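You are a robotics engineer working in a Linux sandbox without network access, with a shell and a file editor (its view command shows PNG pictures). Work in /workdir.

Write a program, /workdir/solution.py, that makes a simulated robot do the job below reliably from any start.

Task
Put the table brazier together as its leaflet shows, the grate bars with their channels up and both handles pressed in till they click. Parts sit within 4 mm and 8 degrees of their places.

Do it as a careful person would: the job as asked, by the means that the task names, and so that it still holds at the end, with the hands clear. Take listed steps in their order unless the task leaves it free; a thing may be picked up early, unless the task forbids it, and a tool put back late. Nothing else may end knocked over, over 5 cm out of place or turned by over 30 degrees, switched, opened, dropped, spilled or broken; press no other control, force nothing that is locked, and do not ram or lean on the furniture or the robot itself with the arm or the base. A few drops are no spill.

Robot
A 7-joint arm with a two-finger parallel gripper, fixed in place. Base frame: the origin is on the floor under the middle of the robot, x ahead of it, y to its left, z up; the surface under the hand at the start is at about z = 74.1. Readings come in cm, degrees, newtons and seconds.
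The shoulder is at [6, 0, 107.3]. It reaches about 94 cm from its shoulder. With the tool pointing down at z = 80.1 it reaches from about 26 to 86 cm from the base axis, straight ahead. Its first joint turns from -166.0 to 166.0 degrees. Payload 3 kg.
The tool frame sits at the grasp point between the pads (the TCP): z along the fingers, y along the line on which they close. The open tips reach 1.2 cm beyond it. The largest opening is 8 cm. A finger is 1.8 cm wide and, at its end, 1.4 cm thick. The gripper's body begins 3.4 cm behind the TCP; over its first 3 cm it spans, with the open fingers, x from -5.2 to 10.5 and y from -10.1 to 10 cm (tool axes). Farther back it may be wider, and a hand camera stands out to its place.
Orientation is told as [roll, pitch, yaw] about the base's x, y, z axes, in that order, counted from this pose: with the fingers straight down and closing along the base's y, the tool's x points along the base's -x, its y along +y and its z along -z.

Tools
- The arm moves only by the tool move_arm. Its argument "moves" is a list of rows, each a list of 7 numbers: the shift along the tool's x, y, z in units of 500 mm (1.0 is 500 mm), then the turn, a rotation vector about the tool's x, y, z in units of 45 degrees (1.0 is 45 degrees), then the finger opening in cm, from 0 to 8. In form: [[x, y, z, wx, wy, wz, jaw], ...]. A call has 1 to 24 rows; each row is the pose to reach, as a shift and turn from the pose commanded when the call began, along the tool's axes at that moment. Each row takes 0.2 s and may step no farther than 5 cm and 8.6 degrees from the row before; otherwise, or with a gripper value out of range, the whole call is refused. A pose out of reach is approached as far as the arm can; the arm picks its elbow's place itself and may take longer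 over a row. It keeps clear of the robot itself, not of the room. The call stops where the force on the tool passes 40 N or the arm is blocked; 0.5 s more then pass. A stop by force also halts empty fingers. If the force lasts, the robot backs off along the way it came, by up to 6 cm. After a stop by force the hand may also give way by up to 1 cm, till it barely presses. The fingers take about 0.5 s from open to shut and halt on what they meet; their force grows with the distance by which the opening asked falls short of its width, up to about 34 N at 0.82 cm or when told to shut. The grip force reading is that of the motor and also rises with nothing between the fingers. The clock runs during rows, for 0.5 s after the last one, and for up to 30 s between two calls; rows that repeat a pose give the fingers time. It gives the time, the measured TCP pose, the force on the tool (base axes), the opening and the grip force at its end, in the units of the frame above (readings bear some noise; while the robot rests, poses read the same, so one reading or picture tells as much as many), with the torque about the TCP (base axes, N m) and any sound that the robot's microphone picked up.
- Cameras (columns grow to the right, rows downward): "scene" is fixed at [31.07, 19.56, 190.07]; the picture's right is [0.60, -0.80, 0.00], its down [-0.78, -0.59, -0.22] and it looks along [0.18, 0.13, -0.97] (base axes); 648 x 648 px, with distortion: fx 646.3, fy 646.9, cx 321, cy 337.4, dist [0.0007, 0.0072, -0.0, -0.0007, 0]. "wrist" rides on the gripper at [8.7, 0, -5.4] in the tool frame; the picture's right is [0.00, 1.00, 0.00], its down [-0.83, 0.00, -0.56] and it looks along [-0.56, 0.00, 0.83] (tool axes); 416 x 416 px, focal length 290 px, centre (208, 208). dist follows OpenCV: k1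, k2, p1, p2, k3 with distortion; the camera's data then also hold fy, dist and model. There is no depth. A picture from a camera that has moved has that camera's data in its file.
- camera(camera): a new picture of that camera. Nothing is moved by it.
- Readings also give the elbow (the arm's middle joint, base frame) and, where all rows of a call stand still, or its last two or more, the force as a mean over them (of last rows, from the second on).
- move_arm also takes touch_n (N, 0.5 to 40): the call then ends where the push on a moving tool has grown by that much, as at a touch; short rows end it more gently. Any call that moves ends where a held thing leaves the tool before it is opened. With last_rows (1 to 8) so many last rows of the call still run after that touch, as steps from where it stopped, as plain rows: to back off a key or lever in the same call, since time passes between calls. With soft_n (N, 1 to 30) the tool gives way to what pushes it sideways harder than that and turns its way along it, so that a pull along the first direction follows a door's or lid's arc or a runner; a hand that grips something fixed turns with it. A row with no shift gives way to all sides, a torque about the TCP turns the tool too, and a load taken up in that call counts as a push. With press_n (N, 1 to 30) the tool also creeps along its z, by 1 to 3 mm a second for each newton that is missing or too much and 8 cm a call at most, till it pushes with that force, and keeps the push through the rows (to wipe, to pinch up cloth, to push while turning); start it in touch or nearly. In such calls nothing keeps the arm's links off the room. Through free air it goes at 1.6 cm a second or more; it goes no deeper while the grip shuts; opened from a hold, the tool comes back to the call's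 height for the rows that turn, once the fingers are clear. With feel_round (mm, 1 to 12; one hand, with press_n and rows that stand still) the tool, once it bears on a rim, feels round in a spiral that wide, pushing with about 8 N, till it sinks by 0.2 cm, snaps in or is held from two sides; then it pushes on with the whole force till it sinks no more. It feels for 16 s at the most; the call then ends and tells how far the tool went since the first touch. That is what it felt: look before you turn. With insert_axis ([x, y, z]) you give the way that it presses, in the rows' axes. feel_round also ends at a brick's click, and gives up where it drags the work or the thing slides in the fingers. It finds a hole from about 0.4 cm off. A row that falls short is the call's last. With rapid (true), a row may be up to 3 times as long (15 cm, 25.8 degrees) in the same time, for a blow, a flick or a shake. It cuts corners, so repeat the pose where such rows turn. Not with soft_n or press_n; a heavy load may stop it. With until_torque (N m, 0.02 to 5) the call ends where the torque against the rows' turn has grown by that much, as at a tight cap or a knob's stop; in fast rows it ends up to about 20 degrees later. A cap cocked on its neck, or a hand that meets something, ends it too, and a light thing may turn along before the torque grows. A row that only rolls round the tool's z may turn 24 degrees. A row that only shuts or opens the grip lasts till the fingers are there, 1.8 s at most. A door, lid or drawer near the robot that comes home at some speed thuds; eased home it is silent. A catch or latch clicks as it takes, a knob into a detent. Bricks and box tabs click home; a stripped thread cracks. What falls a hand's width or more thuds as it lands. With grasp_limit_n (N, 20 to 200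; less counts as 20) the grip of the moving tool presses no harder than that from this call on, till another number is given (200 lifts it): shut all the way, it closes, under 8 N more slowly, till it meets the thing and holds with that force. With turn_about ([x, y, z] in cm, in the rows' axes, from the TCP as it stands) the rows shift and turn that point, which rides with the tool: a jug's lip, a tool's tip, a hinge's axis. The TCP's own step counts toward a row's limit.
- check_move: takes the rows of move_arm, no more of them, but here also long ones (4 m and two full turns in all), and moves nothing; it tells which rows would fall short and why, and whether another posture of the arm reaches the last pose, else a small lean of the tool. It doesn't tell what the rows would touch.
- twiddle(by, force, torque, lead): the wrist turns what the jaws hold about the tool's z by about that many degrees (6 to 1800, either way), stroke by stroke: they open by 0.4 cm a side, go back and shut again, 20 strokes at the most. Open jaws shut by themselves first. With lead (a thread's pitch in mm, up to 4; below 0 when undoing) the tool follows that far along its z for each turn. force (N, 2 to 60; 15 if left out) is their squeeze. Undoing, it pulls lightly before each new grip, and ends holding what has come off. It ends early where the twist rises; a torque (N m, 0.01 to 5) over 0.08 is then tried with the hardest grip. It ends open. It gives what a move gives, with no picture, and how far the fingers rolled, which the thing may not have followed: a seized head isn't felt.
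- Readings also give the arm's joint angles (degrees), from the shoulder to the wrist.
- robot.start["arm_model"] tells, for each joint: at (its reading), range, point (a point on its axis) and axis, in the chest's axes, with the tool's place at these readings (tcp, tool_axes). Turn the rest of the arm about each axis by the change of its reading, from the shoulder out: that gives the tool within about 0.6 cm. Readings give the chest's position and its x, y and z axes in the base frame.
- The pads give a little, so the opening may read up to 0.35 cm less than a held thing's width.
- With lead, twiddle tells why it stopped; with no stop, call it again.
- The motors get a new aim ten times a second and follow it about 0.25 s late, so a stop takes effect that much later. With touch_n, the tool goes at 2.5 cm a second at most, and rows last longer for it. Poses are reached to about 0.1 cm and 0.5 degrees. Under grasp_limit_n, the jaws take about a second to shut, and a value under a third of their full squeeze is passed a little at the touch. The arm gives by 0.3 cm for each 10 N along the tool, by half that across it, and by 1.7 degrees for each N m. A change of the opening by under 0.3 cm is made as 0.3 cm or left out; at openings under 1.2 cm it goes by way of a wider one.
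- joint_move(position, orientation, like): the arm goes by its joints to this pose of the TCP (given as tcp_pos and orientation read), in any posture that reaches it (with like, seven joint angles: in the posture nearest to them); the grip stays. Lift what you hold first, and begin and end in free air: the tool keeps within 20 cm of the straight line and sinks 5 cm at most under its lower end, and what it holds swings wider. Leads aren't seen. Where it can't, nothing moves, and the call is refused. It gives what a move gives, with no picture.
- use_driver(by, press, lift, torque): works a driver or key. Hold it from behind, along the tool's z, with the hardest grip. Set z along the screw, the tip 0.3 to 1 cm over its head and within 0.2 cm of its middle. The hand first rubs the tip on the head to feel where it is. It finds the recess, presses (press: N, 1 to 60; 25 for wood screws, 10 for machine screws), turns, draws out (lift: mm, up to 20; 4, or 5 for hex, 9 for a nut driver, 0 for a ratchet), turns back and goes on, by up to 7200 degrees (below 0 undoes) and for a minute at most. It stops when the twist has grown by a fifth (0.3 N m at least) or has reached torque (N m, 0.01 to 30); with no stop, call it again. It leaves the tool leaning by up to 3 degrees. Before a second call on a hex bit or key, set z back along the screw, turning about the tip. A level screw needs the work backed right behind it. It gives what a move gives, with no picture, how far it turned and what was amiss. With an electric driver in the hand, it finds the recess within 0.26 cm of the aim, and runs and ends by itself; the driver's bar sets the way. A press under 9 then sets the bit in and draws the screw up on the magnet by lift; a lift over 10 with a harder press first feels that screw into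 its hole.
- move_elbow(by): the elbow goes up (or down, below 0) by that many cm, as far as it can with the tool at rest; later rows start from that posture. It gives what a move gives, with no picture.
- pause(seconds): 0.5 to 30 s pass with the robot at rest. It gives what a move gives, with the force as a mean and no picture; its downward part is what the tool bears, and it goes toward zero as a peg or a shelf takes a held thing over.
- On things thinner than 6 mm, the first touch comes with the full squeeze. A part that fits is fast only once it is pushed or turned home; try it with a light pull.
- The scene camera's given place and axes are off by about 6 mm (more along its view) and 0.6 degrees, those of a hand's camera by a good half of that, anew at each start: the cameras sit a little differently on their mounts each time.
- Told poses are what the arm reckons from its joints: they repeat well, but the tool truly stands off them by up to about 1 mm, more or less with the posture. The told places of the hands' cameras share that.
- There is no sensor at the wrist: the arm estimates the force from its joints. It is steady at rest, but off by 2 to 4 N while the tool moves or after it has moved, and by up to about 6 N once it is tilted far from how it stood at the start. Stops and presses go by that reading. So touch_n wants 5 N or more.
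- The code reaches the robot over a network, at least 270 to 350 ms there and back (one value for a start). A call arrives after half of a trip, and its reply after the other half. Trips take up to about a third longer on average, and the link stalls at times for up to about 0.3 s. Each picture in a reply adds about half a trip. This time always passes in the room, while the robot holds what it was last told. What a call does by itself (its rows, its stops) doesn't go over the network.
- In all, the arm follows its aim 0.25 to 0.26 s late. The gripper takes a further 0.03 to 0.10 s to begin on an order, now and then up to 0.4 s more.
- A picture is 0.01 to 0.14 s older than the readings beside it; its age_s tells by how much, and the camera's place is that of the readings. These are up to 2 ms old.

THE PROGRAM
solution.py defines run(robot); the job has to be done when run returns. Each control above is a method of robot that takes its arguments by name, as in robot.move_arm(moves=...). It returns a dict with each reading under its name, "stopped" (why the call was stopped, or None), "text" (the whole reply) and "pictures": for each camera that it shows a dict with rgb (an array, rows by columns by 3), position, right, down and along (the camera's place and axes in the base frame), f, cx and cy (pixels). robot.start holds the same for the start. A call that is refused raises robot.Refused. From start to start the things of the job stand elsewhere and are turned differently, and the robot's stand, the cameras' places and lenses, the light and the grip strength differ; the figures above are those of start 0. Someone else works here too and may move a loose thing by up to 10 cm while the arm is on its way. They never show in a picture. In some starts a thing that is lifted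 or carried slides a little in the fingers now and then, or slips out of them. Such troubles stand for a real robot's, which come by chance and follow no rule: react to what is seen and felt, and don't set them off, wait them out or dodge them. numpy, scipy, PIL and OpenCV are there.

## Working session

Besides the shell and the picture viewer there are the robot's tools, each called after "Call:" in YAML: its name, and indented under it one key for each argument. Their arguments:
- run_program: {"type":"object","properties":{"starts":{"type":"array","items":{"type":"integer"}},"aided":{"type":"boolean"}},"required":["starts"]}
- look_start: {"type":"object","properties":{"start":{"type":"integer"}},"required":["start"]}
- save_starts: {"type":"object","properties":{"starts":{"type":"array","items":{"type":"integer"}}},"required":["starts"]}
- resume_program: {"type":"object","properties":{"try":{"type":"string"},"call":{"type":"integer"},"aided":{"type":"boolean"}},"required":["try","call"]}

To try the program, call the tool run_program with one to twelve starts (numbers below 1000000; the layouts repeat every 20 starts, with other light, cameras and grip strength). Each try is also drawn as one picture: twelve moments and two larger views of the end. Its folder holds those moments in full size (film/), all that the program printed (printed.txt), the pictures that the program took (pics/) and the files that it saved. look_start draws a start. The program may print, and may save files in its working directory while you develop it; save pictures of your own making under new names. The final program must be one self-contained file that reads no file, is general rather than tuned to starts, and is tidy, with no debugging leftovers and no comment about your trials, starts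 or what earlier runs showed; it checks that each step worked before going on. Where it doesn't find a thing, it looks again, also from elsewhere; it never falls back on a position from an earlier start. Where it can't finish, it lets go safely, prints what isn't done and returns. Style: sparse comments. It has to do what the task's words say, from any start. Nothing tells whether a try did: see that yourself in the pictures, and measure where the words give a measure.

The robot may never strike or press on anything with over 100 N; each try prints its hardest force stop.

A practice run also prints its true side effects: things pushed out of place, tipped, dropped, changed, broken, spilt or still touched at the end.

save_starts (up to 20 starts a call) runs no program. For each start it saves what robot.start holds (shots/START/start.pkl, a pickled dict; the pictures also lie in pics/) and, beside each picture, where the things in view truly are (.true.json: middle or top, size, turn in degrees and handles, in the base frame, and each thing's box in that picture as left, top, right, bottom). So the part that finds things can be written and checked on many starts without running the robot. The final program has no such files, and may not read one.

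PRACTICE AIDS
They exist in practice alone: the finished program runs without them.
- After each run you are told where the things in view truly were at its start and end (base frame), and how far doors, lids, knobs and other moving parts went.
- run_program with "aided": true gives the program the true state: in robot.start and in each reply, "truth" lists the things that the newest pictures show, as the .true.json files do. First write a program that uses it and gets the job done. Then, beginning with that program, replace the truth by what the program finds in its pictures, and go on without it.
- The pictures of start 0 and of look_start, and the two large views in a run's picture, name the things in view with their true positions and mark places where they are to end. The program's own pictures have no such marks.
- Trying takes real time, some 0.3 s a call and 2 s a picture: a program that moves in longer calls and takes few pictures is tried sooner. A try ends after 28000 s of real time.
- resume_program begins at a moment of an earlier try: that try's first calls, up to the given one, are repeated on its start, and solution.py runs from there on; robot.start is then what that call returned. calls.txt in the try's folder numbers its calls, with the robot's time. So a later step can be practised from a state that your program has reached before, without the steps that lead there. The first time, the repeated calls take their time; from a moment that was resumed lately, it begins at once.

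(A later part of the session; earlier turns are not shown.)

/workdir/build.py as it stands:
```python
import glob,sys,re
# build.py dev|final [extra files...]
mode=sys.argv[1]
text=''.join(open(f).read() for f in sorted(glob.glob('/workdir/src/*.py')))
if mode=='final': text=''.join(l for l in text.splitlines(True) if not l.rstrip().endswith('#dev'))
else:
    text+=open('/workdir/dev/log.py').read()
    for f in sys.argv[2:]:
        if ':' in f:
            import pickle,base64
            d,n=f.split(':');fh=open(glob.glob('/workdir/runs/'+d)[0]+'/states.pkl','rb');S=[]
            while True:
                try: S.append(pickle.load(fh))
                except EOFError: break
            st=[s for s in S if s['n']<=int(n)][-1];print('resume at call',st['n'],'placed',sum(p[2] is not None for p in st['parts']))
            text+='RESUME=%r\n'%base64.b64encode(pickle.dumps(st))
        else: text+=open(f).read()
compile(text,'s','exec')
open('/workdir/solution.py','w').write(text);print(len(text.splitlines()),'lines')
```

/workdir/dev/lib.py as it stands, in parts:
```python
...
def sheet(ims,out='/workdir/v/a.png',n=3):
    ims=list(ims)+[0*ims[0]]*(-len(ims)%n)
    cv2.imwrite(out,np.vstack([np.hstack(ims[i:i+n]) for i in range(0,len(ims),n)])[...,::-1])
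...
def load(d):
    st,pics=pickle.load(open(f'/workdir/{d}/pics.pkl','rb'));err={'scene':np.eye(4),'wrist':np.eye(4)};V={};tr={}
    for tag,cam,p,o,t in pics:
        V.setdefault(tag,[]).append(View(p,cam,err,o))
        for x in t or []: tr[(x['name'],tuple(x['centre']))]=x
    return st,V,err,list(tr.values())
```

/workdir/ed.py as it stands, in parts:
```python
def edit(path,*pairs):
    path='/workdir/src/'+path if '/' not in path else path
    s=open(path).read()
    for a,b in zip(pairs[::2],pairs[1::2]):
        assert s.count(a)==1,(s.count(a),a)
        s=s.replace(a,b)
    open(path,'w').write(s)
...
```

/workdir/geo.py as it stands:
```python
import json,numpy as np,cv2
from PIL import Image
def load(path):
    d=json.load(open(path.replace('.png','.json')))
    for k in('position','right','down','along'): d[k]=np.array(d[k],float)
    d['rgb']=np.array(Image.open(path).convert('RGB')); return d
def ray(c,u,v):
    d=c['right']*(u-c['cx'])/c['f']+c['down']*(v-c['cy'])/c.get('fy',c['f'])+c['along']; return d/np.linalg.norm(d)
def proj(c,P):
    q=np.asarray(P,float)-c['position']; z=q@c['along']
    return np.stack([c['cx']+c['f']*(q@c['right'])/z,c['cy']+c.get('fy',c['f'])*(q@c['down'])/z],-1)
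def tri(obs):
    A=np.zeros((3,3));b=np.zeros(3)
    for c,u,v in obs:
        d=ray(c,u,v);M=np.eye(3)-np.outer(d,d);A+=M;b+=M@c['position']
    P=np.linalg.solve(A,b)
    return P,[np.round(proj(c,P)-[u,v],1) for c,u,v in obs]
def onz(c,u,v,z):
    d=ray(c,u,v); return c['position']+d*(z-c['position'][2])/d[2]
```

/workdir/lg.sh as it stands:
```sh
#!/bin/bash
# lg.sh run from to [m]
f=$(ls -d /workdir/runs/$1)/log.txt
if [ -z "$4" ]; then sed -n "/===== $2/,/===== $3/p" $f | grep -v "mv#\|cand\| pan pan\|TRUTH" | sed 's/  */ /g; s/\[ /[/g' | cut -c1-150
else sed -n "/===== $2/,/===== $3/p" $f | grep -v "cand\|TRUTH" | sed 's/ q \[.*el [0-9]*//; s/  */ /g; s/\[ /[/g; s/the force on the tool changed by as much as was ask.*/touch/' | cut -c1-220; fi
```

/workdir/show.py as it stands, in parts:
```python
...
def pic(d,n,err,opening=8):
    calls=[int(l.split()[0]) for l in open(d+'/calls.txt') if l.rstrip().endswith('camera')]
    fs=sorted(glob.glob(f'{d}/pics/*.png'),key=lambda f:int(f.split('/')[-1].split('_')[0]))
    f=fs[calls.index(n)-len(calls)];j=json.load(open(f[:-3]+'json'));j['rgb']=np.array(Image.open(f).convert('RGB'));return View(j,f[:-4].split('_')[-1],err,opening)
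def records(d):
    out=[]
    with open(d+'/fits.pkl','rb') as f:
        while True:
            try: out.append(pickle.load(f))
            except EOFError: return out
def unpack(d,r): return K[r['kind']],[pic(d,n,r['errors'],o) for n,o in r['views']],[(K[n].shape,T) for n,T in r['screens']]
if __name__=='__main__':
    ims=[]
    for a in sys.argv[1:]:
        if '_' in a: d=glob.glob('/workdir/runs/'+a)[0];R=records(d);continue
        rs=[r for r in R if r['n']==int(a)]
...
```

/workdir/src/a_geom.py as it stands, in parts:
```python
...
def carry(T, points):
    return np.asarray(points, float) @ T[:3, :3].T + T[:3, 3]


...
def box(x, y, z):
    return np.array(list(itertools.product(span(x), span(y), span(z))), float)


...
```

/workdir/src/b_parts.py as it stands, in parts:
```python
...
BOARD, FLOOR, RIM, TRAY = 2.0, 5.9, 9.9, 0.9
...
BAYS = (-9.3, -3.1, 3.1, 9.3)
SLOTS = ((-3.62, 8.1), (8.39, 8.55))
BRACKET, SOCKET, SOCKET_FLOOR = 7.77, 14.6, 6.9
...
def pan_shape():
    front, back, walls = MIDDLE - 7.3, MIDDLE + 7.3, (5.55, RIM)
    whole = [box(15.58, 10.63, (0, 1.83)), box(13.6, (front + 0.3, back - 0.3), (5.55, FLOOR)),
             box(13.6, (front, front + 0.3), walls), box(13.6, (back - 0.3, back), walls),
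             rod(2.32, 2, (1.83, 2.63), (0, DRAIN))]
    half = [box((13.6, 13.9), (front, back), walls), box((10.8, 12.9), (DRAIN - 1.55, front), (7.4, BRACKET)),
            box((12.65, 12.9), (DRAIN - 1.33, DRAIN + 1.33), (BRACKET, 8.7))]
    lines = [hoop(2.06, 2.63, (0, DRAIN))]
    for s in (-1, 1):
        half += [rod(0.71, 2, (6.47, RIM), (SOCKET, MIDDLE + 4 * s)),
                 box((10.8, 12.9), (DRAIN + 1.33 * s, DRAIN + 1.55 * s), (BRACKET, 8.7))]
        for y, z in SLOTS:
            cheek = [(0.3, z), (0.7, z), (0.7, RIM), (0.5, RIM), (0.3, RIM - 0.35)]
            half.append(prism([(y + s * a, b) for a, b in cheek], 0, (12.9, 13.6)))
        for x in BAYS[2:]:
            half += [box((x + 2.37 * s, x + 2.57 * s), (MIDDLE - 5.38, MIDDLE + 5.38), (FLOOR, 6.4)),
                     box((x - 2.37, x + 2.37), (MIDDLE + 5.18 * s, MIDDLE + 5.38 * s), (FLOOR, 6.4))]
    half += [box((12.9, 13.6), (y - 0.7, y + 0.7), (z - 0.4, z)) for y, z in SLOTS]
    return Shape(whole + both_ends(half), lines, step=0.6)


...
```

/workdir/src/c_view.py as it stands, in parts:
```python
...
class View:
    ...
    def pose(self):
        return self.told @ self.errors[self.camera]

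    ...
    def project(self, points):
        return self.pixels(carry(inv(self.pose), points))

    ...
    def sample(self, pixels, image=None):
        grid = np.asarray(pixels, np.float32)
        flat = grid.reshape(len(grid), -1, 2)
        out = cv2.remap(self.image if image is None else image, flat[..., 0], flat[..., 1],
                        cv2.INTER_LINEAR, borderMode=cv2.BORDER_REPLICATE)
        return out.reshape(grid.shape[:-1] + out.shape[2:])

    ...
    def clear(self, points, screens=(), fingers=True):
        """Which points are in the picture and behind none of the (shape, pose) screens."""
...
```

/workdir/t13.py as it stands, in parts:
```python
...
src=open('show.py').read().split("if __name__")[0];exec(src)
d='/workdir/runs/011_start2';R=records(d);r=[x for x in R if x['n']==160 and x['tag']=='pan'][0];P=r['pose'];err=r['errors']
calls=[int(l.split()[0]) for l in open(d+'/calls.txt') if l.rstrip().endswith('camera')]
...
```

View /workdir/v/a.png

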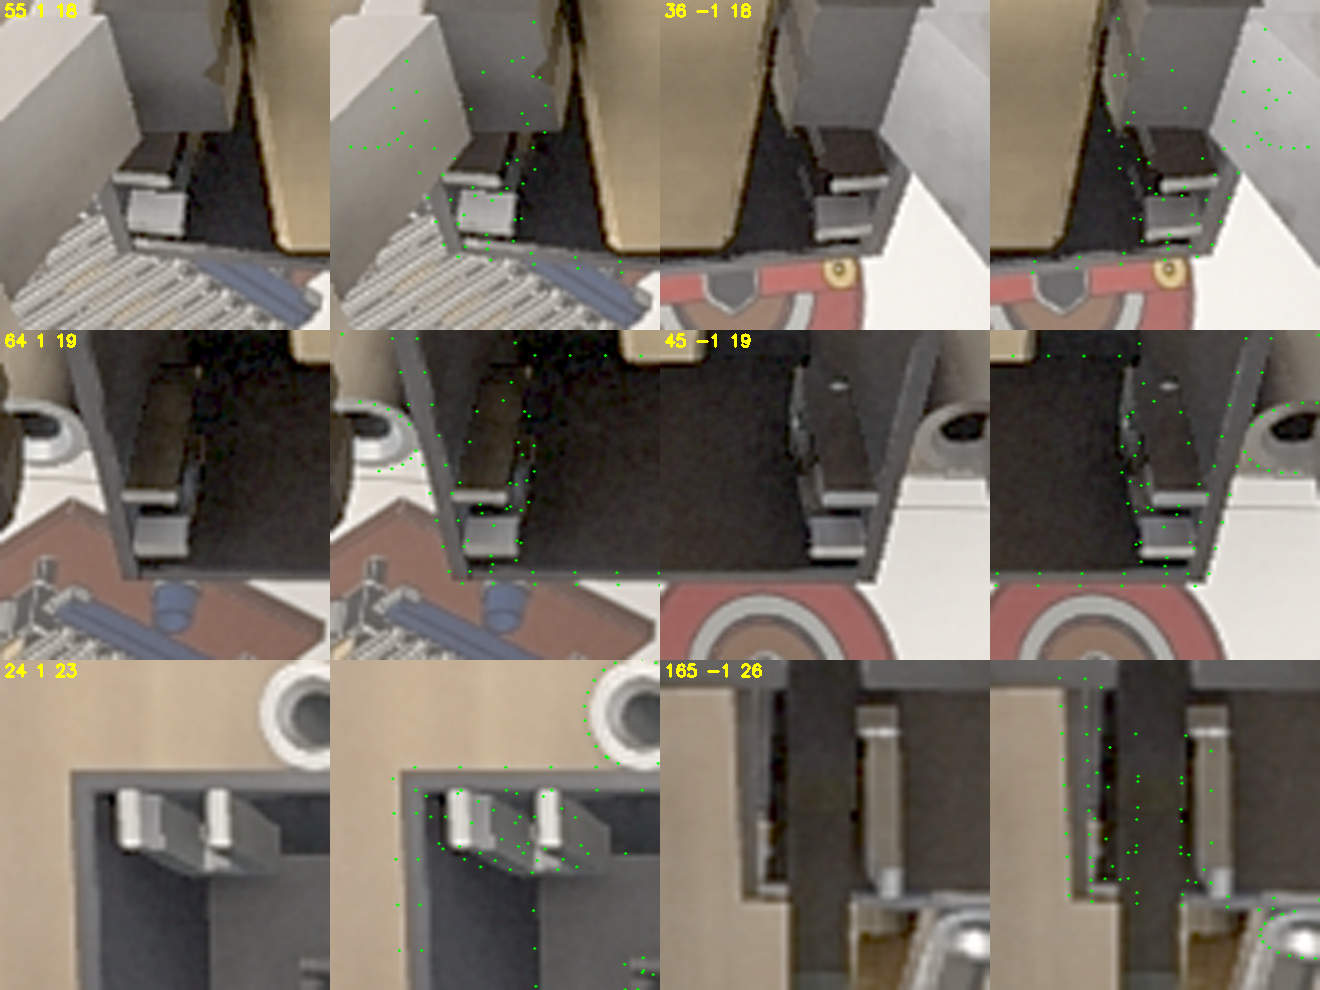

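```bash
cd /workdir && cat dev/dimfit.py | head -100; python3 - <<'E'
import json
j=json.load(open('/workdir/shots/2/pics/000_scene.true.json'));print(j.keys());print(j['things'][0]);print([ (t['name'],t['size']) for t in j['things']][9:])
E
```

```text
import sys,glob,json,pickle,os
sys.path.insert(0,'/workdir')
from geo import load
exec(open('/workdir/src/a_geom.py').read());exec(open('/workdir/src/c_view.py').read())
D=dict(bu=15.5,bf=-10.75,bb=10.75,bh=1.6,pu=13.95,pf=-5.0,pb=9.7,wall=.3,floor=5.9,bot=5.5,rim=9.9,su=14.7,sv=2.25,sd=4,sr=.8,sh=9.9,si=.38,sc=.3,so=.6,sb=6.5,
 rv=-8,ro=2.2,ri=1.95,rh=2.0,ki=10.7,ko=12.95,ke=12.7,kv=-7.9,kwo=1.65,kwi=1.4,kt=8.5,kf=7.2,kb=6.8,
 bayv=2.3,pitch=6,bwi=2.35,bwo=2.55,bli=5.15,blo=5.35,bayh=.3,
 cf=-3.8,cb=8.4,cu=12.6,cwi=.35,cwo=.7,cwt=.52,cch=.4,cft=9.9,cff=8.0,cbf=8.8,cth=.4,
 fx=.9,fy0=0.,fy1=.95,fy2=1.42,fz0=-.45,fz1=1.15,fa=.85,fb=1.55,fc=1.7,fd=2.4,
 cr=1.75,cri=1.45,ch=3.2,gw=.25,gf=.25,ge=.25,mh=3.45,mn=2.3,mt=.2,mb=.2,mp=3.,mw=.25,
 aw=.85,ah=1.5,ash=.75,ab=.15,at=.12,ai=.15,aib=.1,ais=.8,hl=5,hr=.9,hz=7.7,hd=4,hlr=.3,pr=.65,ph=2.,pri=.4,
 kl=5,kw=2.2,kh=2.,
 foc=0,m0=0,m1=0,m2=0,m3=0,m4=0,m5=0)
objs={'pan':('pan',66.3,18.7,74.0,-83),'cup':('cup',49.1,-5,74.9,0),'gut':('gut',42.5,15.6,74.9,-86),'c1':('comb',46.9,15.9,74.9,-86),'c2':('comb',50.6,16.2,74.9,-86),
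 'b1':('brick',51,-15.3,74.9,96),'b2':('brick',58.5,-14.6,74.9,96),'b3':('brick',66.1,-13.8,74.9,96),'h1':('handle',70.2,-2.9,74.9,6),'h2':('handle',58.6,-4.0,74.9,6)}
for i in range(5): objs[f'a{i}']=('bar',40.8+3.4*i,49+.075*i,76.1,91.2)
for k,v in objs.items():
    for n,x in zip('xyzw',v[1:]): D[k+'_'+n]=x
class NS(dict): __getattr__=dict.__getitem__
def build(kind,d):
    d=NS(d)
    if kind=='pan':
        iu=d.pu-d.wall;f=d.pf+d.wall;b=d.pb-d.wall
        S=[box(d.bu,(d.bf,d.bb),(0,d.bh)),box(iu,(f,b),(d.bot,d.floor)),box(iu,(d.pf,f),(d.bot,d.rim)),box(iu,(b,d.pb),(d.bot,d.rim)),rod(d.ro,2,(d.bh,d.rh),(0,d.rv))]
        H=[box((iu,d.pu),(d.pf,d.pb),(d.bot,d.rim))];L=[]
        for s in(-1,1):
            H.append(rod(d.sr,2,(d.sb,d.sh),(d.su,d.sv+s*d.sd)));L+=[hoop(d.so,d.sh,(d.su,d.sv+s*d.sd),12)]
            H.append(box((d.ki,d.ko),(d.kv+s*d.kwi,d.kv+s*d.kwo),(d.kf,d.kt)))
            for v,fl in((d.cf,d.cff),(d.cb,d.cbf)):
                H.append(prism([(v+s*d.cwi,fl),(v+s*d.cwo,fl),(v+s*d.cwo,d.cft),(v+s*d.cwt,d.cft),(v+s*d.cwi,d.cft-d.cch)],0,(d.cu,iu)))
            for u in(d.pitch/2,d.pitch*1.5):
                z=(d.floor,d.floor+d.bayh)
                H+=[box((u+s*d.bwi,u+s*d.bwo),(d.bayv-d.blo,d.bayv+d.blo),z),box((u-d.bwi,u+d.bwi),(d.bayv+s*d.bli,d.bayv+s*d.blo),z)]
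        for v,fl in((d.cf,d.cff),(d.cb,d.cbf)): H.append(box((d.cu,iu),(v-d.cwo,v+d.cwo),(fl-d.cth,fl)))
        H+=[box((d.ki,d.ko),(d.kv-d.kwo,d.pf),(d.kb,d.kf)),box((d.ke,d.ko),(d.kv-d.kwi,d.kv+d.kwi),(d.kf,d.kt))]
        return S+both_ends(H),[hoop(d.ri,d.rh,(0,d.rv))]
    if kind=='finger':
        return [box(d.fx,(d.fy0,d.fy1-.012),(d.fz0,d.fz1)),box(d.fx,(d.fy1,d.fy2),(d.fz0,d.fz1)),prism([(d.fa,d.fz0),(d.fb,d.fz0),(d.fc,-2.2),(d.fd,-2.2)],0,d.fx)],[]
    if kind=='cup': return [rod(d.cr,2,(0,d.ch))],[hoop(d.cri,d.ch)]
    if kind=='brick': return [box(d.kl,d.kw,(0,d.kh))],[]
    if kind=='gut': return [box(12.5,1.2,(0,d.gf)),box(12.5,(1.2-d.gw,1.2),(d.gf,1.8)),box(12.5,(-1.2+d.gw,-1.2),(d.gf,1.8))]+both_ends([box((12.5-d.ge,12.5),1.2-d.gw,(d.gf,1.8))]),[]
    if kind=='comb':
        T=[prism([(x-d.mp/2+d.mb,d.mn),(min(x+d.mp/2-d.mb,13.5),d.mn),(x+d.mt if x<13 else 13.5,d.mh),(x-d.mt,d.mh)],1,d.mw) for x in (np.arange(5)+.5)*d.mp]
        return [box(13.5,d.mw,(0,d.mn))]+both_ends(T),[]
    if kind=='bar':
        h=[prism([(d.ab,0),(d.aw,d.ash),(d.aw-d.at,d.ais),(d.aib,d.ai)],0,9.5),prism([(d.aw,d.ash),(d.aw,d.ah),(d.aw-d.at,d.ah),(d.aw-d.at,d.ais)],0,9.5)]
        return h+[x*[1,-1,1] for x in h]+[prism([(d.ab,0),(d.aib,d.ai),(-d.aib,d.ai),(-d.ab,0)],0,9.5)],[]
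    if kind=='handle':
        return [rod(d.hr,0,d.hl,(0,d.hz))]+both_ends([rod(d.hlr,2,(0,d.hz),(d.hd,0)),rod(d.pr,2,(0,d.ph),(d.hd,0))]),both_ends([hoop(d.pri,d.ph,(d.hd,0),12)])
if os.path.exists('dev/D.json'): D.update(json.load(open('dev/D.json')))
errors={'wrist':np.eye(4)}
files=sorted(glob.glob('runs/002_*/pics/*wrist.png'))[1:-1]+sorted(glob.glob('runs/004_*/pics/*wrist.png'))[1:]
V=[View(load(f),'wrist',errors) for f in files]
def pose(k,d): return level([d[k+'_x'],d[k+'_y'],d[k+'_z']],d[k+'_w'])
def mount(d):
    for v in V: v.focal=np.array([289.5,289.5])*(1+d['foc']/100)
    return twist([d[f'm{i}'] for i in range(6)])
kinds=['pan','finger','cup','brick','gut','comb','bar','handle']
def setup():
    global SH,FINGER,OB
    SH={k:Shape(*build(k,D),step=.15 if k=='finger' else .35) for k in kinds};FINGER=SH['finger'];errors['wrist']=mount(D)
    OB=[]
    for v in V:
        for k,o in objs.items():
            idx,_=v.edges_of(SH[o[0]],pose(k,D),[(SH[p[0]],pose(j,D)) for j,p in objs.items() if j!=k])
            if len(idx) and np.linalg.norm(v.pose[:3,3]-pose(k,D)[:3,3])<38: OB.append((v,o[0],k,idx))
        for _,T in v.fingers(): OB.append((v,'finger',T,v.edges_of(FINGER,T)[0]))
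def step(free,spread,sig=.3):
    errors['wrist']=mount(D)
    for k in kinds:
        s,l=build(k,D);SH[k].corners=np.vstack(s+l);SH[k]._keep(SH[k].rows)
    ms=[]
    for v,kind,k,idx in OB:
        loc,n,e,w=match(v,SH[kind],pose(k,D) if isinstance(k,str) else k,idx,spread);ms.append((v.pixels(loc)+n*e[:,None],n,np.sqrt(w)*(.3 if kind=='finger' else 1)))
    def res(d):
        errors['wrist']=mount(d);P={}
        for k in kinds:
            s,l=build(k,d);c=np.vstack(s+l);r=SH[k].rows;P[k]=c[r[:,0].astype(int)]*(1-r[:,2:3])+c[r[:,1].astype(int)]*r[:,2:3]
        Ts={k:pose(k,d) for k in objs}
        return np.concatenate([((v.project(carry(Ts[k] if isinstance(k,str) else k,P[kind][idx]))-q)*n).sum(1)*w for (v,kind,k,idx),(q,n,w) in zip(OB,ms)])
    r=res(D);J=np.array([(res({**D,k:D[k]+1e-3})-r)/1e-3 for k in free]).T
    dx=np.linalg.solve(J.T@J+np.eye(len(free))*30/sig**2,-J.T@r)
    for k,x in zip(free,dx): D[k]+=x
    w=np.concatenate([m[2] for m in ms])**2
    return np.sqrt((r**2).sum()/w.sum()),w.mean(),np.abs(dx).max()
def draw(ids,out,S=900):
    ims=[]
    for i,bx in ids:
        v=V[i];x0,y0,w=bx or (0,0,416);k=S/w
        im=cv2.resize((255*(v.rgb[y0:y0+w,x0:x0+w]/255.)**.65).astype(np.uint8),(S,S),interpolation=cv2.INTER_CUBIC)
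        for vv,kind,key,idx in OB:
            if vv is v:
                for p in v.trace(SH[kind],pose(key,D) if isinstance(key,str) else key,idx)[1]: cv2.circle(im,tuple(int(x) for x in ((p+.5-[x0,y0])*k-.5)*16),20,(0,255,0),-1,cv2.LINE_AA,4)
        ims.append(im)
    n=2 if len(ims)<=4 else 3
    cv2.imwrite(out,np.vstack([np.hstack(ims[i:i+n]) for i in range(0,len(ims),n)])[...,::-1])
dict_keys(['time_s', 'things'])
{'name': 'brazier pan', 'centre': [66.3, 18.7, 79.0], 'size': [31.4, 21.5, 9.9], 'yaw': -83.0, 'tilt': 0, 'foot_top_z': [74.0, 83.9], 'box': [221, 207, 416, 364]}
[('grate bar', [1.7, 19.0, 1.5]), ('grate comb', [27.0, 0.5, 3.4]), ('grate comb', [27.0, 0.5, 3.4]), ('grease gutter', [25.0, 2.4, 1.8]), ('small firebrick', [4.4, 10.0, 2.0]), ('small firebrick', [4.4, 10.0, 2.0]), ('small firebrick', [4.4, 10.0, 2.0])]
```

```bash
cd /workdir && ls runs/002_start2 runs/003_start2 runs/004_start2 runs/005_start2 runs/008_start0; ls runs/002_start2/pics | wc -l; ls pics | head
```

```text
runs/002_start2:
calls.txt
film
film.png
pics
printed.txt
solution.py

runs/003_start2:
calls.txt
film
film.png
pics
printed.txt
solution.py

runs/004_start2:
calls.txt
film
film.png
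pics
printed.txt
solution.py

runs/005_start2:
calls.txt
film
film.png
pics
printed.txt
solution.py

runs/008_start0:
calls.txt
film
film.png
log.txt
pics
pics.pkl
printed.txt
solution.py
34
```

```bash
cd /workdir && cat > t14.py <<'E'
import sys;sys.argv=sys.argv[:1]
src=open('show.py').read().split("if __name__")[0];exec(src)
VS=[]
for run in ('011_start2','011_start25','010_start7'):
    d='/workdir/runs/'+run;R=records(d);r=[x for x in R if x['tag']=='pan'][0];P=r['pose'];err=r['errors']
    calls=[int(l.split()[0]) for l in open(d+'/calls.txt') if l.rstrip().endswith('camera')]
    VS+=[(pic(d,n,err),P) for n in calls if n<=26]
ims=[];k=110
for cx,cy in [(13.7,7.4),(-13.7,7.4),(13.7,-2.9),(-13.7,-2.9)]:
    xs=cx+np.arange(-2,2,1/k);ys=cy-np.arange(-2.6,2.6,1/k);X,Y=np.meshgrid(xs,ys);acc=0;W=0
    for v,P in VS:
        c=carry(P,[[cx,cy,9.9]]);dist=np.linalg.norm(c[0]-v.pose[:3,3])
        if dist<32 and v.clear(carry(P,[[cx+a,cy+b,9.9] for a in(-1,0,1) for b in(-2,0,2)])).all():
            im=v.sample(v.project(carry(P,np.dstack([X,Y,0*X+9.9]))),v.rgb.astype(np.float32));acc=acc+im;W+=1
    im=(255*(acc/W/255)**.6).astype(np.uint8)
    for y in np.arange(np.ceil(ys.min()*5)/5,ys.max(),.2):
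        j=int(round((ys[0]-y)*k));cv2.line(im,(0,j),(8,j),(255,0,0))
        if abs(y-round(y))<.01: cv2.line(im,(0,j),(440,j),(255,0,0));cv2.putText(im,'%d'%round(y),(10,j-2),0,.5,(255,255,0))
    for x in np.arange(np.ceil(xs.min()),xs.max()):
        j=int(round((x-xs[0])*k));cv2.line(im,(j,0),(j,600),(255,0,0));cv2.putText(im,'%d'%x,(j,12),0,.5,(255,255,0))
    ims.append(im);print(W)
sheet(ims,n=4)
E
python3 t14.py
```

```text
9
4
9
6
```

View /workdir/v/a.png

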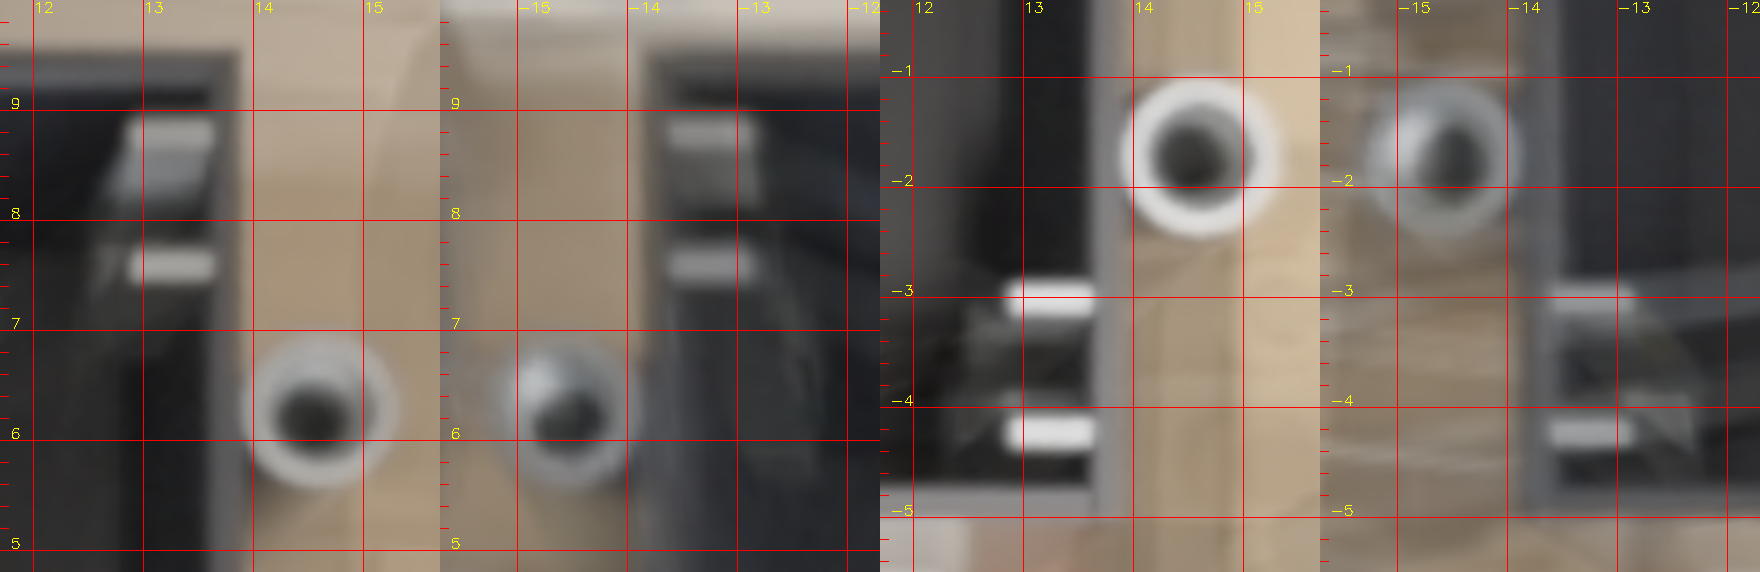

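```bash
cd /workdir && ls runs/003_start2/pics runs/005_start2/pics | grep png | tr '\n' ' '; cat mont.py; python3 - <<'E'
import cv2,glob,numpy as np
fs=sorted(glob.glob('/workdir/runs/003_start2/pics/*wrist.png'))+sorted(glob.glob('/workdir/runs/005_start2/pics/*wrist.png'))
ims=[cv2.putText(cv2.resize(cv2.imread(f),(260,260)),f[15:18]+f[-14:-10],(3,15),0,.5,(0,255,255),2) for f in fs]
ims+=[0*ims[0]]*(-len(ims)%5)
cv2.imwrite('/workdir/v/a.png',np.vstack([np.hstack(ims[i:i+5]) for i in range(0,len(ims),5)]))
E
```

```text
000_scene.png 000_wrist.png 005_wrist.png 007_wrist.png 009_wrist.png 012_wrist.png 014_wrist.png 000_scene.png 000_wrist.png 047_scene.png import sys,glob
from PIL import Image,ImageDraw
def mont(files,out,cols=3,size=624):
    rows=(len(files)+cols-1)//cols
    W=Image.new('RGB',(size*cols,size*rows))
    for i,f in enumerate(files):
        im=Image.open(f).convert('RGB').resize((size,size),Image.LANCZOS)
        ImageDraw.Draw(im).text((4,4),'/'.join(f.split('/')[-3::2]),fill=(255,255,0))
        W.paste(im,(size*(i%cols),size*(i//cols)))
    W.save(out)
if __name__=='__main__':
    mont(sys.argv[4:],sys.argv[1],int(sys.argv[2]),int(sys.argv[3]))
```

View /workdir/v/a.png

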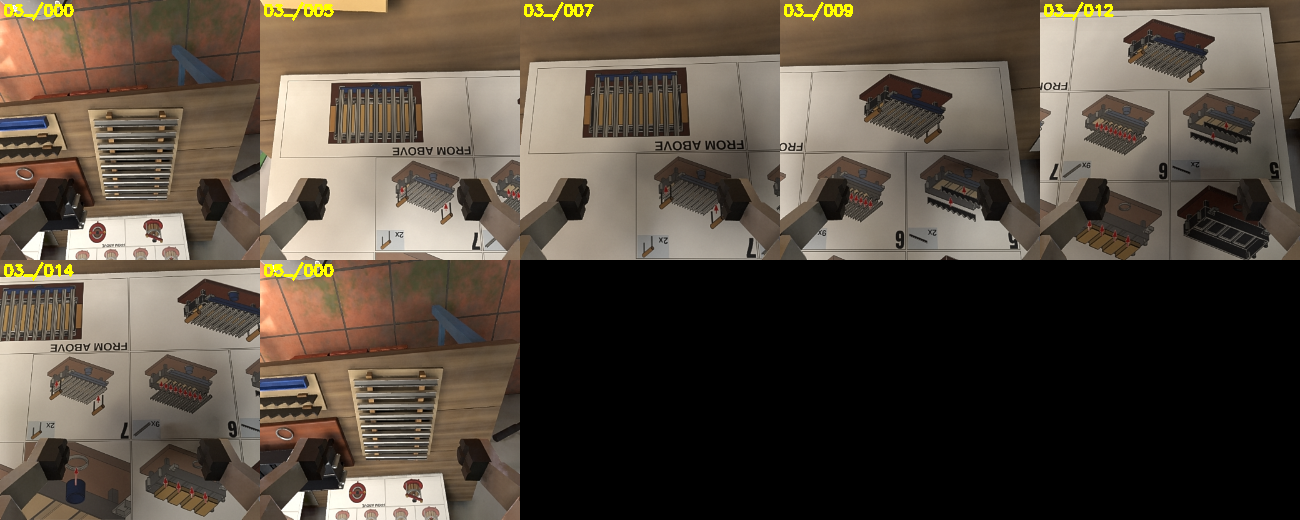

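```bash
cd /workdir && cat > t15.py <<'E'
import cv2,numpy as np
acc=[]
for n in('005','007'):
    im=cv2.imread(f'runs/003_start2/pics/{n}_wrist.png');big=cv2.resize(im,None,fx=4,fy=4,interpolation=cv2.INTER_CUBIC)
    g=cv2.GaussianBlur(big[...,0].astype(np.float32),(0,0),2);bg=cv2.morphologyEx(g,cv2.MORPH_CLOSE,np.ones((1,901)))
    m=(g<0.62*bg).astype(np.uint8);m=cv2.morphologyEx(m,cv2.MORPH_OPEN,np.ones((7,7)));m=cv2.morphologyEx(m,cv2.MORPH_CLOSE,np.ones((9,25)))
    cs=[c for c in cv2.findContours(m,cv2.RETR_LIST,cv2.CHAIN_APPROX_NONE)[0] if 2e5<cv2.contourArea(cv2.convexHull(c))<4e5]
    c=max(cs,key=cv2.contourArea)[:,0].astype(float)
    q=np.array([c[np.argmax(c@d)] for d in([-1,-1],[1,-1],[1,1],[-1,1])])
    L=[]
    for a,b in zip(q,np.roll(q,-1,0)):
        t=(b-a)/np.linalg.norm(b-a);nn=np.array([t[1],-t[0]]);p=c[abs((c-a)@nn)<7];l=cv2.fitLine(p.astype(np.float32),cv2.DIST_HUBER,0,.01,.01)[:,0];L.append(np.cross([l[2],l[3],1],[l[2]+l[0]*100,l[3]+l[1]*100,1]))
    q=np.array([np.cross(L[i-1],L[i]) for i in range(4)]);q=q[:,:2]/q[:,2:]
    k=40;dst=(np.array([[15.7,10.75],[-15.7,10.75],[-15.7,-10.75],[15.7,-10.75]])+[17,12])*k
    acc.append(cv2.warpPerspective(big,cv2.getPerspectiveTransform(q.astype('f'),dst.astype('f')),(34*k,24*k)).astype(float))
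im=np.mean(acc,0);im=(255*(im/im.max())**.7).astype(np.uint8)
for y in(10.79,8.18,-3.62,-8.21,-7.92+1.2,-7.92-1.2):
    j=int((12-y)*k)
    for x in range(0,1360,60): cv2.line(im,(x,j),(x+14,j),(0,255,0))
    cv2.putText(im,'%.2f'%y,(0,j-3),0,.45,(0,0,255))
for x in range(-12,13,3): cv2.line(im,((x+17)*k,400),((x+17)*k,500),(0,255,0))
cv2.imwrite('v/a.png',im)
E
python3 t15.py
```

```text
(no output)
```

View /workdir/v/a.png

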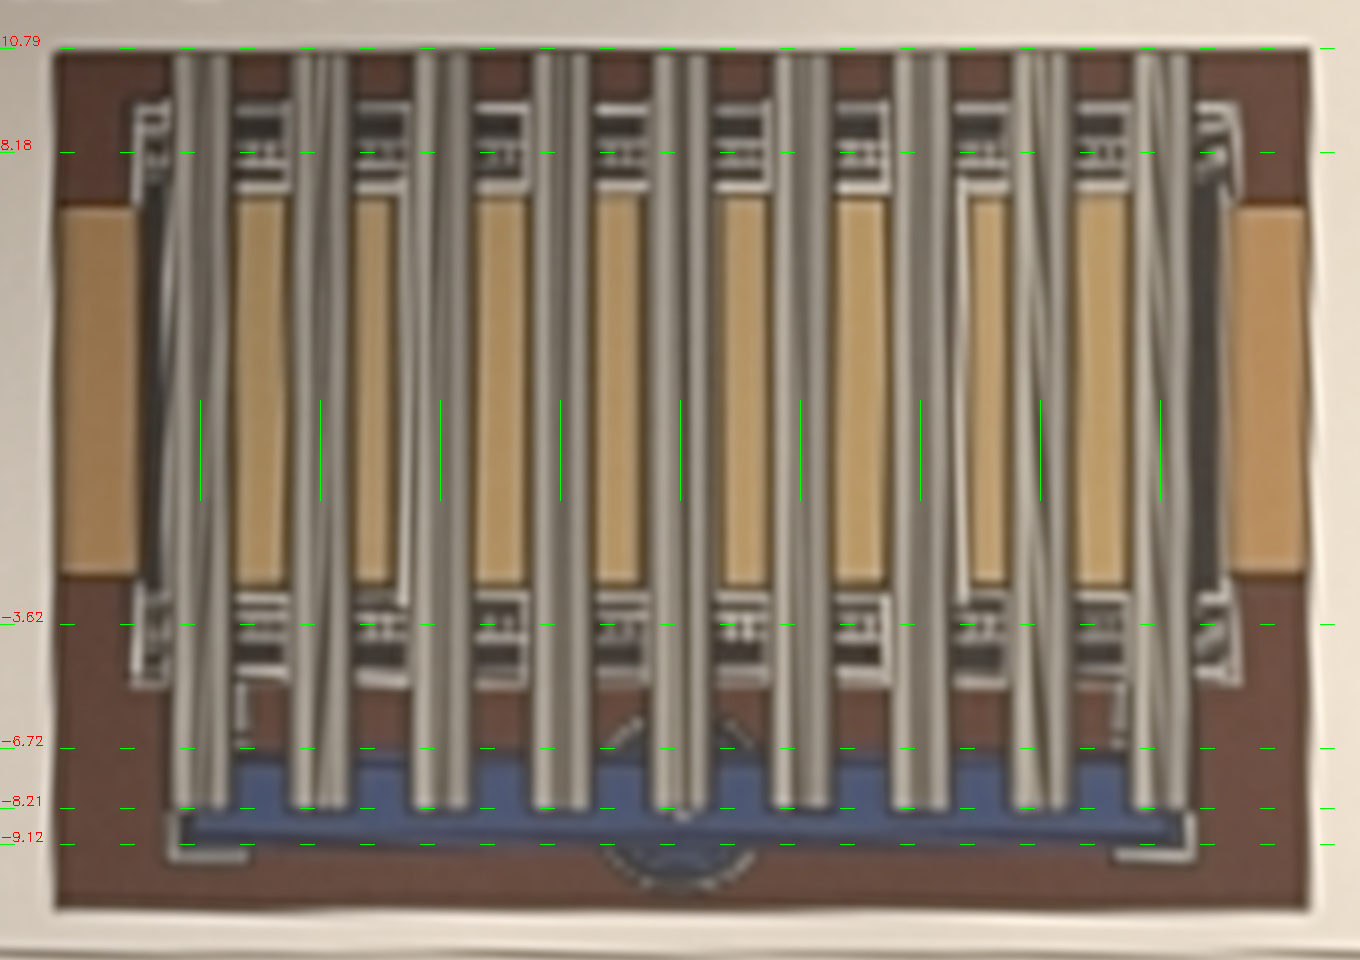

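```bash
cd /workdir && cat ed.py && python3 - <<'E'
from ed import *
edit('b_parts.py','(8.39, 8.55)','(8.18, 8.55)',
'cheek = [(0.3, z), (0.7, z), (0.7, RIM), (0.5, RIM), (0.3, RIM - 0.35)]','cheek = [(0.3, FLOOR), (0.75, FLOOR), (0.75, RIM), (0.46, RIM), (0.3, RIM - 0.4)]',
"0, (12.9, 13.6)))","0, (12.85, 13.6)))",
"box((12.9, 13.6), (y - 0.7, y + 0.7), (z - 0.4, z))","box((12.85, 13.6), (y - 0.3, y + 0.3), (FLOOR, z))")
E
python3 build.py dev 011_start2:150
```

```text
def edit(path,*pairs):
    path='/workdir/src/'+path if '/' not in path else path
    s=open(path).read()
    for a,b in zip(pairs[::2],pairs[1::2]):
        assert s.count(a)==1,(s.count(a),a)
        s=s.replace(a,b)
    open(path,'w').write(s)
def block(path,start,end,new):
    path='/workdir/src/'+path if '/' not in path else path
    s=open(path).read();i=s.index(start);j=s.index(end,i+1) if end else len(s)
    open(path,'w').write(s[:i]+new+s[j:])
resume at call 149 placed 6
1299 lines
```

Call:
resume_program:
  try: "011_start2"
  call: 149
  aided: true

```text
start 2: the program crashed; ended at 338 s after 34 calls; force stops 0; side effects: bz comb is still touched; picture: runs/012_start2/film.png
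truly, at the start (base frame, cm): brazier pan middle [66.3, 18.7, 79.0], turned -83.0 degrees; grate bar middle [40.8, 49.0, 76.9], turned 1.0 degrees; grate bar middle [44.2, 49.1, 76.9], turned 1.0 degrees; grate bar middle [47.6, 49.1, 76.9], turned 1.0 degrees; grate bar middle [51.0, 49.2, 76.9], turned 1.0 degrees; grate bar middle [54.4, 49.3, 76.9], turned 1.0 degrees; grate bar middle [57.8, 49.4, 76.9], turned 1.0 degrees; grate bar middle [61.2, 49.4, 76.9], turned 1.0 degrees; grate bar middle [64.6, 49.5, 76.9], turned 1.0 degrees; grate bar middle [68.0, 49.6, 76.9], turned 1.0 degrees; grate comb middle [46.9, 15.9, 76.6], turned -86.0 degrees; grate comb middle [50.6, 16.2, 76.6], turned -86.0 degrees; grease gutter middle [42.5, 15.6, 75.8], turned -86.0 degrees; small firebrick middle [51.0, -15.3, 75.9], turned 6.0 degrees; small firebrick middle [58.5, -14.6, 75.9], turned 6.0 degrees; small firebrick middle [66.1, -13.8, 75.9], turned 6.0 degrees
truly, at the end (base frame, cm): brazier pan middle [66.4, 18.7, 79.0], turned -83.0 degrees; grate bar middle [40.8, 49.0, 76.9], turned 1.0 degrees; grate bar middle [44.2, 49.1, 76.9], turned 1.0 degrees; grate bar middle [47.6, 49.1, 76.9], turned 1.0 degrees; grate bar middle [51.0, 49.2, 76.9], turned 1.0 degrees; grate bar middle [54.4, 49.3, 76.9], turned 1.0 degrees; grate bar middle [57.8, 49.4, 76.9], turned 1.0 degrees; grate bar middle [61.2, 49.4, 76.9], turned 1.0 degrees; grate bar middle [64.6, 49.5, 76.9], turned 1.0 degrees; grate bar middle [68.0, 49.6, 76.9], turned 1.0 degrees; grate comb middle [74.7, 19.7, 86.9], turned -83.0 degrees; grate comb middle [50.8, 16.2, 76.6], turned -86.0 degrees; grease gutter middle [58.5, 17.7, 82.7], turned -83.0 degrees; small firebrick middle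 [67.4, 28.3, 80.9], turned -83.0 degrees; small firebrick middle [69.7, 9.8, 80.9], turned -83.0 degrees; small firebrick middle [68.2, 22.1, 80.9], turned -83.0 degrees
Traceback (most recent call last):
  File "solution.py", line 1244, in run
    job.fill(place)
    ~~~~~~~~^^^^^^^
  File "solution.py", line 1228, in fill
    self.put(place)
    ~~~~~~~~^^^^^^^
  File "solution.py", line 1186, in put
    raise Mishap(f"the {kind.name} does not go in")
<run_path>.Mishap: the comb does not go in
```

```bash
cd /workdir && ./lg.sh 012_start2 "comb 1" x m | sed -n '10,$p' | grep -v " n1 " | cut -c1-170
```

```text
 mv#157 t300.2 n6 [46.93 14.48 81.19] [-4.2 -0.2 94.3] miss [-0.02 -0.03 0.01 0.22 0.01 -0.01] F [-2.1 -0.7 -3.7] M [0.01 -0.17 -0.02] jaw 0.0 0.49 33.3 
put [0. 0. 0. -0. -0. 180.] [0.82 5.41] 61.07 37.22
 mv#158 t303.9 n13 [74.6 18.21 88.92] [-3.3 0. 96.9] miss [0.01 -0.01 0.03 0.19 0.07 0.19] F [-1.8 0.2 -4.1] M [-0.12 -0.08 0. ] jaw 0.0 0.49 33.2 
 #159 hold comb moved [-0.07 0.01 0.03 0.2 0.22 0.22] support [0.41] err [-0. 0.04 0.07] tilt 0.29 3
 #159 pan pan moved [0.01 0.02 0. -0. 0. 0.02] support [0.52] err [-0.04 -0.07 -0.06] tilt 0.0 0
 mv#162 t309.0 n11 [74.55 18.31 86.93] [-3.3 -0.4 97. ] miss [-0.06 -0.04 -1.31 -0.02 -0.12 -0.1 ] F [-2.8 1.8 -2.8] M [-0.25 -0.12 0.13] jaw 0.0 0.49 33.0 {'touch_n': 6}
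seated 1.11 [-2.8 1.8 -2.8]
 mv#163 t310.8 n4 [74.68 18.22 88.46] [-3.3 -0.4 96.9] miss [0.06 -0.08 0.06 -0.01 -0.12 0. ] F [-1.9 1. -3.3] M [-0.1 -0.24 0.01] jaw 0.0 0.49 33.3 
 #164 hold comb moved [-0.01 0.03 0. 0.32 0.08 0.07] support [0.39] err [0. 0.08 0.01] tilt 0.31 3
 #164 pan pan moved [0. 0.01 0. -0. -0. 0.02] support [0.54] err [-0.04 -0.06 -0.06] tilt 0.0 0
 mv#167 t315.9 n10 [74.52 18.34 86.91] [-3.8 -0.1 96.9] miss [0.03 -0. -1.3 0.16 0.26 -0.07] F [-2.2 -1.3 -3.1] M [0.05 -0.15 0.14] jaw 0.0 0.49 33.1 {'touch_n': 6} stopp
seated 1.1 [-2.2 -1.3 -3.1]
 mv#168 t317.6 n4 [74.65 18.47 88.47] [-3.3 -0.6 96.9] miss [-0.08 -0.06 0.05 -0.34 -0.23 -0.04] F [-2.6 -0.1 -4.2] M [-0.06 -0.18 0.02] jaw 0.0 0.49 32.8 
 #169 hold comb moved [0. 0.01 0. 0.11 -0.11 -0. ] support [0.39] err [0.06 0.13 0.01] tilt 0.53 3
 #169 pan pan moved [-0.01 -0.02 0. -0. 0. 0.02] support [0.52] err [-0.05 -0.08 -0.06] tilt 0.0 0
 mv#172 t322.8 n11 [74.64 18.2 87.06] [-3.8 -0.4 96.9] miss [-0.04 -0.13 -1.44 0.05 -0.14 -0.03] F [-2. 0.8 -2. ] M [-0.23 -0.06 0.04] jaw 0.0 0.49 33.0 {'touch_n': 6} st
seated 1.25 [-2. 0.8 -2. ]
 mv#173 t324.5 n4 [74.62 18.14 88.47] [-3.7 0.1 96.4] miss [0.02 -0. 0.04 -0.04 0.39 0.44] F [-0.6 -0.2 -3.9] M [-0.08 -0.03 0.1 ] jaw 0.0 0.49 33.3 
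 #174 hold comb moved [0.01 0.14 -0. 1.03 -0.06 -0.23] support [0.35] err [0.01 0.21 0.03] tilt 1.06 4
 #174 pan pan moved [0. 0.02 0. -0. 0. 0.02] support [0.53] err [-0.04 -0.05 -0.06] tilt 0.0 0
 mv#177 t329.5 n10 [74.54 18.2 86.99] [-4.8 -0.2 97.2] miss [0.07 -0.06 -1.37 0.02 -0.01 -0.08] F [-1.8 0.5 -2.4] M [-0.12 0. 0.1 ] jaw 0.0 0.49 33.5 {'touch_n': 6} stopp
seated 1.17 [-1.8 0.5 -2.4]
 mv#178 t331.2 n4 [74.63 18.4 88.51] [-4.8 -0.2 97.2] miss [-0.12 -0.06 0.02 0.02 -0.01 -0.08] F [-1.3 -0.6 -4.8] M [-0.11 -0.1 0.01] jaw 0.0 0.49 33.5 
 #179 hold comb moved [-0.02 -0.04 -0. 0.94 0.28 -0.02] support [0.37] err [0.08 0.13 0.06] tilt 0.92 5
 #179 pan pan moved [-0.03 -0.01 0. -0. -0. -0.01] support [0.52] err [-0.07 -0.06 -0.06] tilt 0.0 0
 mv#182 t336.1 n10 [74.76 18.36 87.21] [-5.8 -0.3 97.2] miss [-0.05 -0.2 -1.58 0.09 0.17 -0.08] F [-1.2 -0.8 -3.2] M [0.16 0.04 0.11] jaw 0.0 0.49 33.4 {'touch_n': 6} sto
seated 1.4 [-1.2 -0.8 -3.2]
 mv#183 t337.8 n4 [74.68 18.21 88.46] [-5.4 -0.4 97.1] miss [0.1 0.06 0.05 -0.31 0.09 0.03] F [-1.3 0.4 -5. ] M [-0.11 -0.11 0.07] jaw 0.0 0.49 33.3 
```

```bash
cd /workdir && ./lg.sh 010_start7 "firebrick 3" x m | cut -c1-190 | tail -8; ./lg.sh 010_start7 "firebrick 3" x | head -3; for r in 009_start7 011_start25 011_start2; do grep -h "^plan\| hold \|=====" runs/$r/log.txt | sed 's/  */ /g; s/\[ /[/g' | cut -c1-130 | head -16; done
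```

```text
 mv#67 t136.2 n4 [58.16 -24.44 81.02] [0.1 -0.2 95.8] miss [0.01 0.01 0.02 -0.1 0.02 -0.11] F [0. -1.5 0.1] M [0.11 -0.03 -0.01] jaw 5.6 5.56 0.1 
 #68 refit firebrick moved [0.01 -0.03 0.04 -0.05 -0.04 -0.02] support [0.7 0.72] err [-0.06 -0.05 -0.02] tilt 0.28 0
 mv#69 t138.4 n4 [58.05 -24.46 79.54] [0. -0.2 95.8] miss [0. 0.09 0.04 -0. -0.02 -0.13] F [0.8 -2. 0.8] M [0.22 0.03 0.03] jaw 5.6 5.56 0.0 
 mv#70 t140.0 n4 [58.17 -24.43 78.1 ] [0.1 -0.2 95.3] miss [-0.01 -0.03 -0.02 -0.1 -0.02 0.37] F [0.5 -1.2 1.3] M [0.01 0.03 0.04] jaw 5.6 5.56 0.0 {'touch_n': 7} 
 mv#71 t141.4 n2 [58.16 -24.45 78.1 ] [0.1 -0.2 95.3] miss [0.01 -0. -0.01 -0.05 -0.01 0.19] F [0.6 -1.2 1.4] M [0.02 -0.01 0.04] jaw 0.0 4.38 28.8 
 mv#72 t143.3 n5 [58.15 -24.46 81.05] [0.1 -0.2 95.3] miss [0.02 0.01 0.05 -0.02 -0.01 0.09] F [1.9 -1. -3.4] M [0.06 0.33 0. ] jaw 0.0 4.38 28.9 
put [0. -0. 0. -0. -0. 0.] [0.14 1.64] 48.53 -56.88
 mv#73 t146.5 n22 [59.27 -2.03 88.51] [-0.1 0.2 48.1] miss [3.27 -19.75 -2.89 0.16 0.17 -41.68] F [1.1 -3. -1.1] M [0.3 0.02 0. ] jaw 0.0 0.0 22.7 stopped in row 12: the held thing left the 
===== firebrick 3
plan 1.82 [0. 0. 2.2 0. -0. 0. ] lean 0.03 wrist 76.2 49.59 5.6 [1.23 5.83]
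 #66 refit firebrick moved [-0.05 -0.02 0.11 -0.62 0.24 -0.38] support [0.71] err [-0.07 -0.02 -0.06] tilt 0.35 0
===== firebrick 1
plan 2.76 [0. 0. 2.2 0. -0. 0. ] lean 10.06 wrist 43.66 31.92 5.6 [0.69 4.29]
 #36 hold firebrick moved [0.02 -0.01 0.04 -0.16 -0.39 0.13] support [0.88] err [-0.09 0.02 0.01] tilt 4.72 5
===== firebrick 2
plan 2.18 [0. 0. 2.2 0. -0. 0. ] lean 4.03 wrist 70.69 41.5 5.6 [1.02 3.09]
 #57 hold firebrick moved [-0.05 0. 0.05 0.12 -0.06 -0.04] support [0.88] err [-0.08 0.03 0.04] tilt 4.77 5
===== firebrick 3
plan 1.71 [0. 0. 2.2 0. -0. 0. ] lean 0.39 wrist 75.61 49.54 5.6 [1.21 5.8 ]
 #77 hold firebrick moved [-0.02 -0. 0.05 0.03 -0.17 0.02] support [0.89] err [-0.05 0.07 0.05] tilt 0.14 0
===== firebrick 4
plan 3.24 [3. 0. 2.24 0. 6. 0. ] lean 5.78 wrist -20.11 61.82 5.6 [1.31 1.33]
 #94 hold firebrick moved [-0.03 -0.02 0.08 0.11 -0.71 -0.38] support [0.73] err [-0.02 -6.09 2.57] tilt 0.61 0
===== grease pot
plan 3.57 [0. 0. 3.16 0. -12. 0. ] lean 11.72 wrist -25.34 26.86 5.0 [2.16 0.95]
===== firebrick 1
plan 2.57 [0. 0. 2.2 0. -0. 0. ] lean 4.14 wrist 82.32 45.5 5.6 [1.12 3.1 ]
 #36 hold firebrick moved [0.01 0.03 -0.16 1.06 -1.05 0.02] support [0.89] err [-0. -0.11 0.1 ] tilt 5.85 6
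===== firebrick 2
plan 2.04 [0. 0. 2.2 0. -0. 0. ] lean 0.21 wrist 78.19 50.84 5.6 [1.16 3.6 ]
 #55 hold firebrick moved [-0.03 -0. 0.1 0.12 -0.31 -0.05] support [0.8] err [-0.06 -0.03 0.09] tilt 5.0 5
===== firebrick 3
plan 1.66 [0. 0. 2.2 0. -0. 0. ] lean 4.0 wrist 74.11 56.14 5.6 [0.99 4.21]
 #74 hold firebrick moved [-0.01 -0.01 -0.04 -0.41 -0.2 -0.06] support [0.87] err [-0. -0.07 0.09] tilt 2.59 3
===== firebrick 4
plan 1.31 [0. 0. 2.2 0. -0. 0. ] lean 4.04 wrist 60.26 68.14 5.66 [1.1 5.26]
===== firebrick 1
plan 2.15 [0. 0. 2.2 0. -0. 0. ] lean 4.01 wrist 69.55 40.98 5.6 [1.11 3.11]
 #36 hold firebrick moved [0.01 -0. 0.04 0.17 -0.27 0.12] support [0.89] err [0. -0.01 0.1 ] tilt 4.95 5
===== firebrick 2
plan 1.77 [0. 0. 2.2 0. -0. 0. ] lean 0.15 wrist 66.26 46.66 5.6 [1.12 3.54]
 #55 hold firebrick moved [-0.03 0. 0.06 0.36 -0.24 0.01] support [0.89] err [-0.01 0.03 0.12] tilt 4.65 5
===== firebrick 3
plan 0.71 [0. 0. 2.2 0. -0. 0. ] lean 0.13 wrist 63.61 53.7 5.6 [1.31 3.45]
 #74 hold firebrick moved [-0.07 0. 0.11 0.39 0.13 0.03] support [0.89] err [0.05 0.04 0.09] tilt 0.49 1
===== firebrick 4
plan 2.78 [0. 0. 2.2 0. -0. 0. ] lean 0.39 wrist 57.4 67.54 5.89 [1.02 2.11]
 #91 hold firebrick moved [0.01 -0.15 0.03 -0.78 -0.04 0.09] support [0.64] err [-28.52 -10.64 1.1 ] tilt 17.1 0
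 #93 hold firebrick moved [-0. 0. 0.02 -0. -0.15 -0. ] support [0.9] err [-0.02 6.33 2.35] tilt 5.33 0
===== grease pot
plan 3.6 [0. 0. 3.16 0. -12. 0. ] lean 12.04 wrist -30.67 32.43 5.0 [2.17 0.93]
plan 3.04 [0. 0. 3.1 0. -0. 0. ] lean 0.6 wrist -21.84 38.19 5.0 [2.21 2.23]
```

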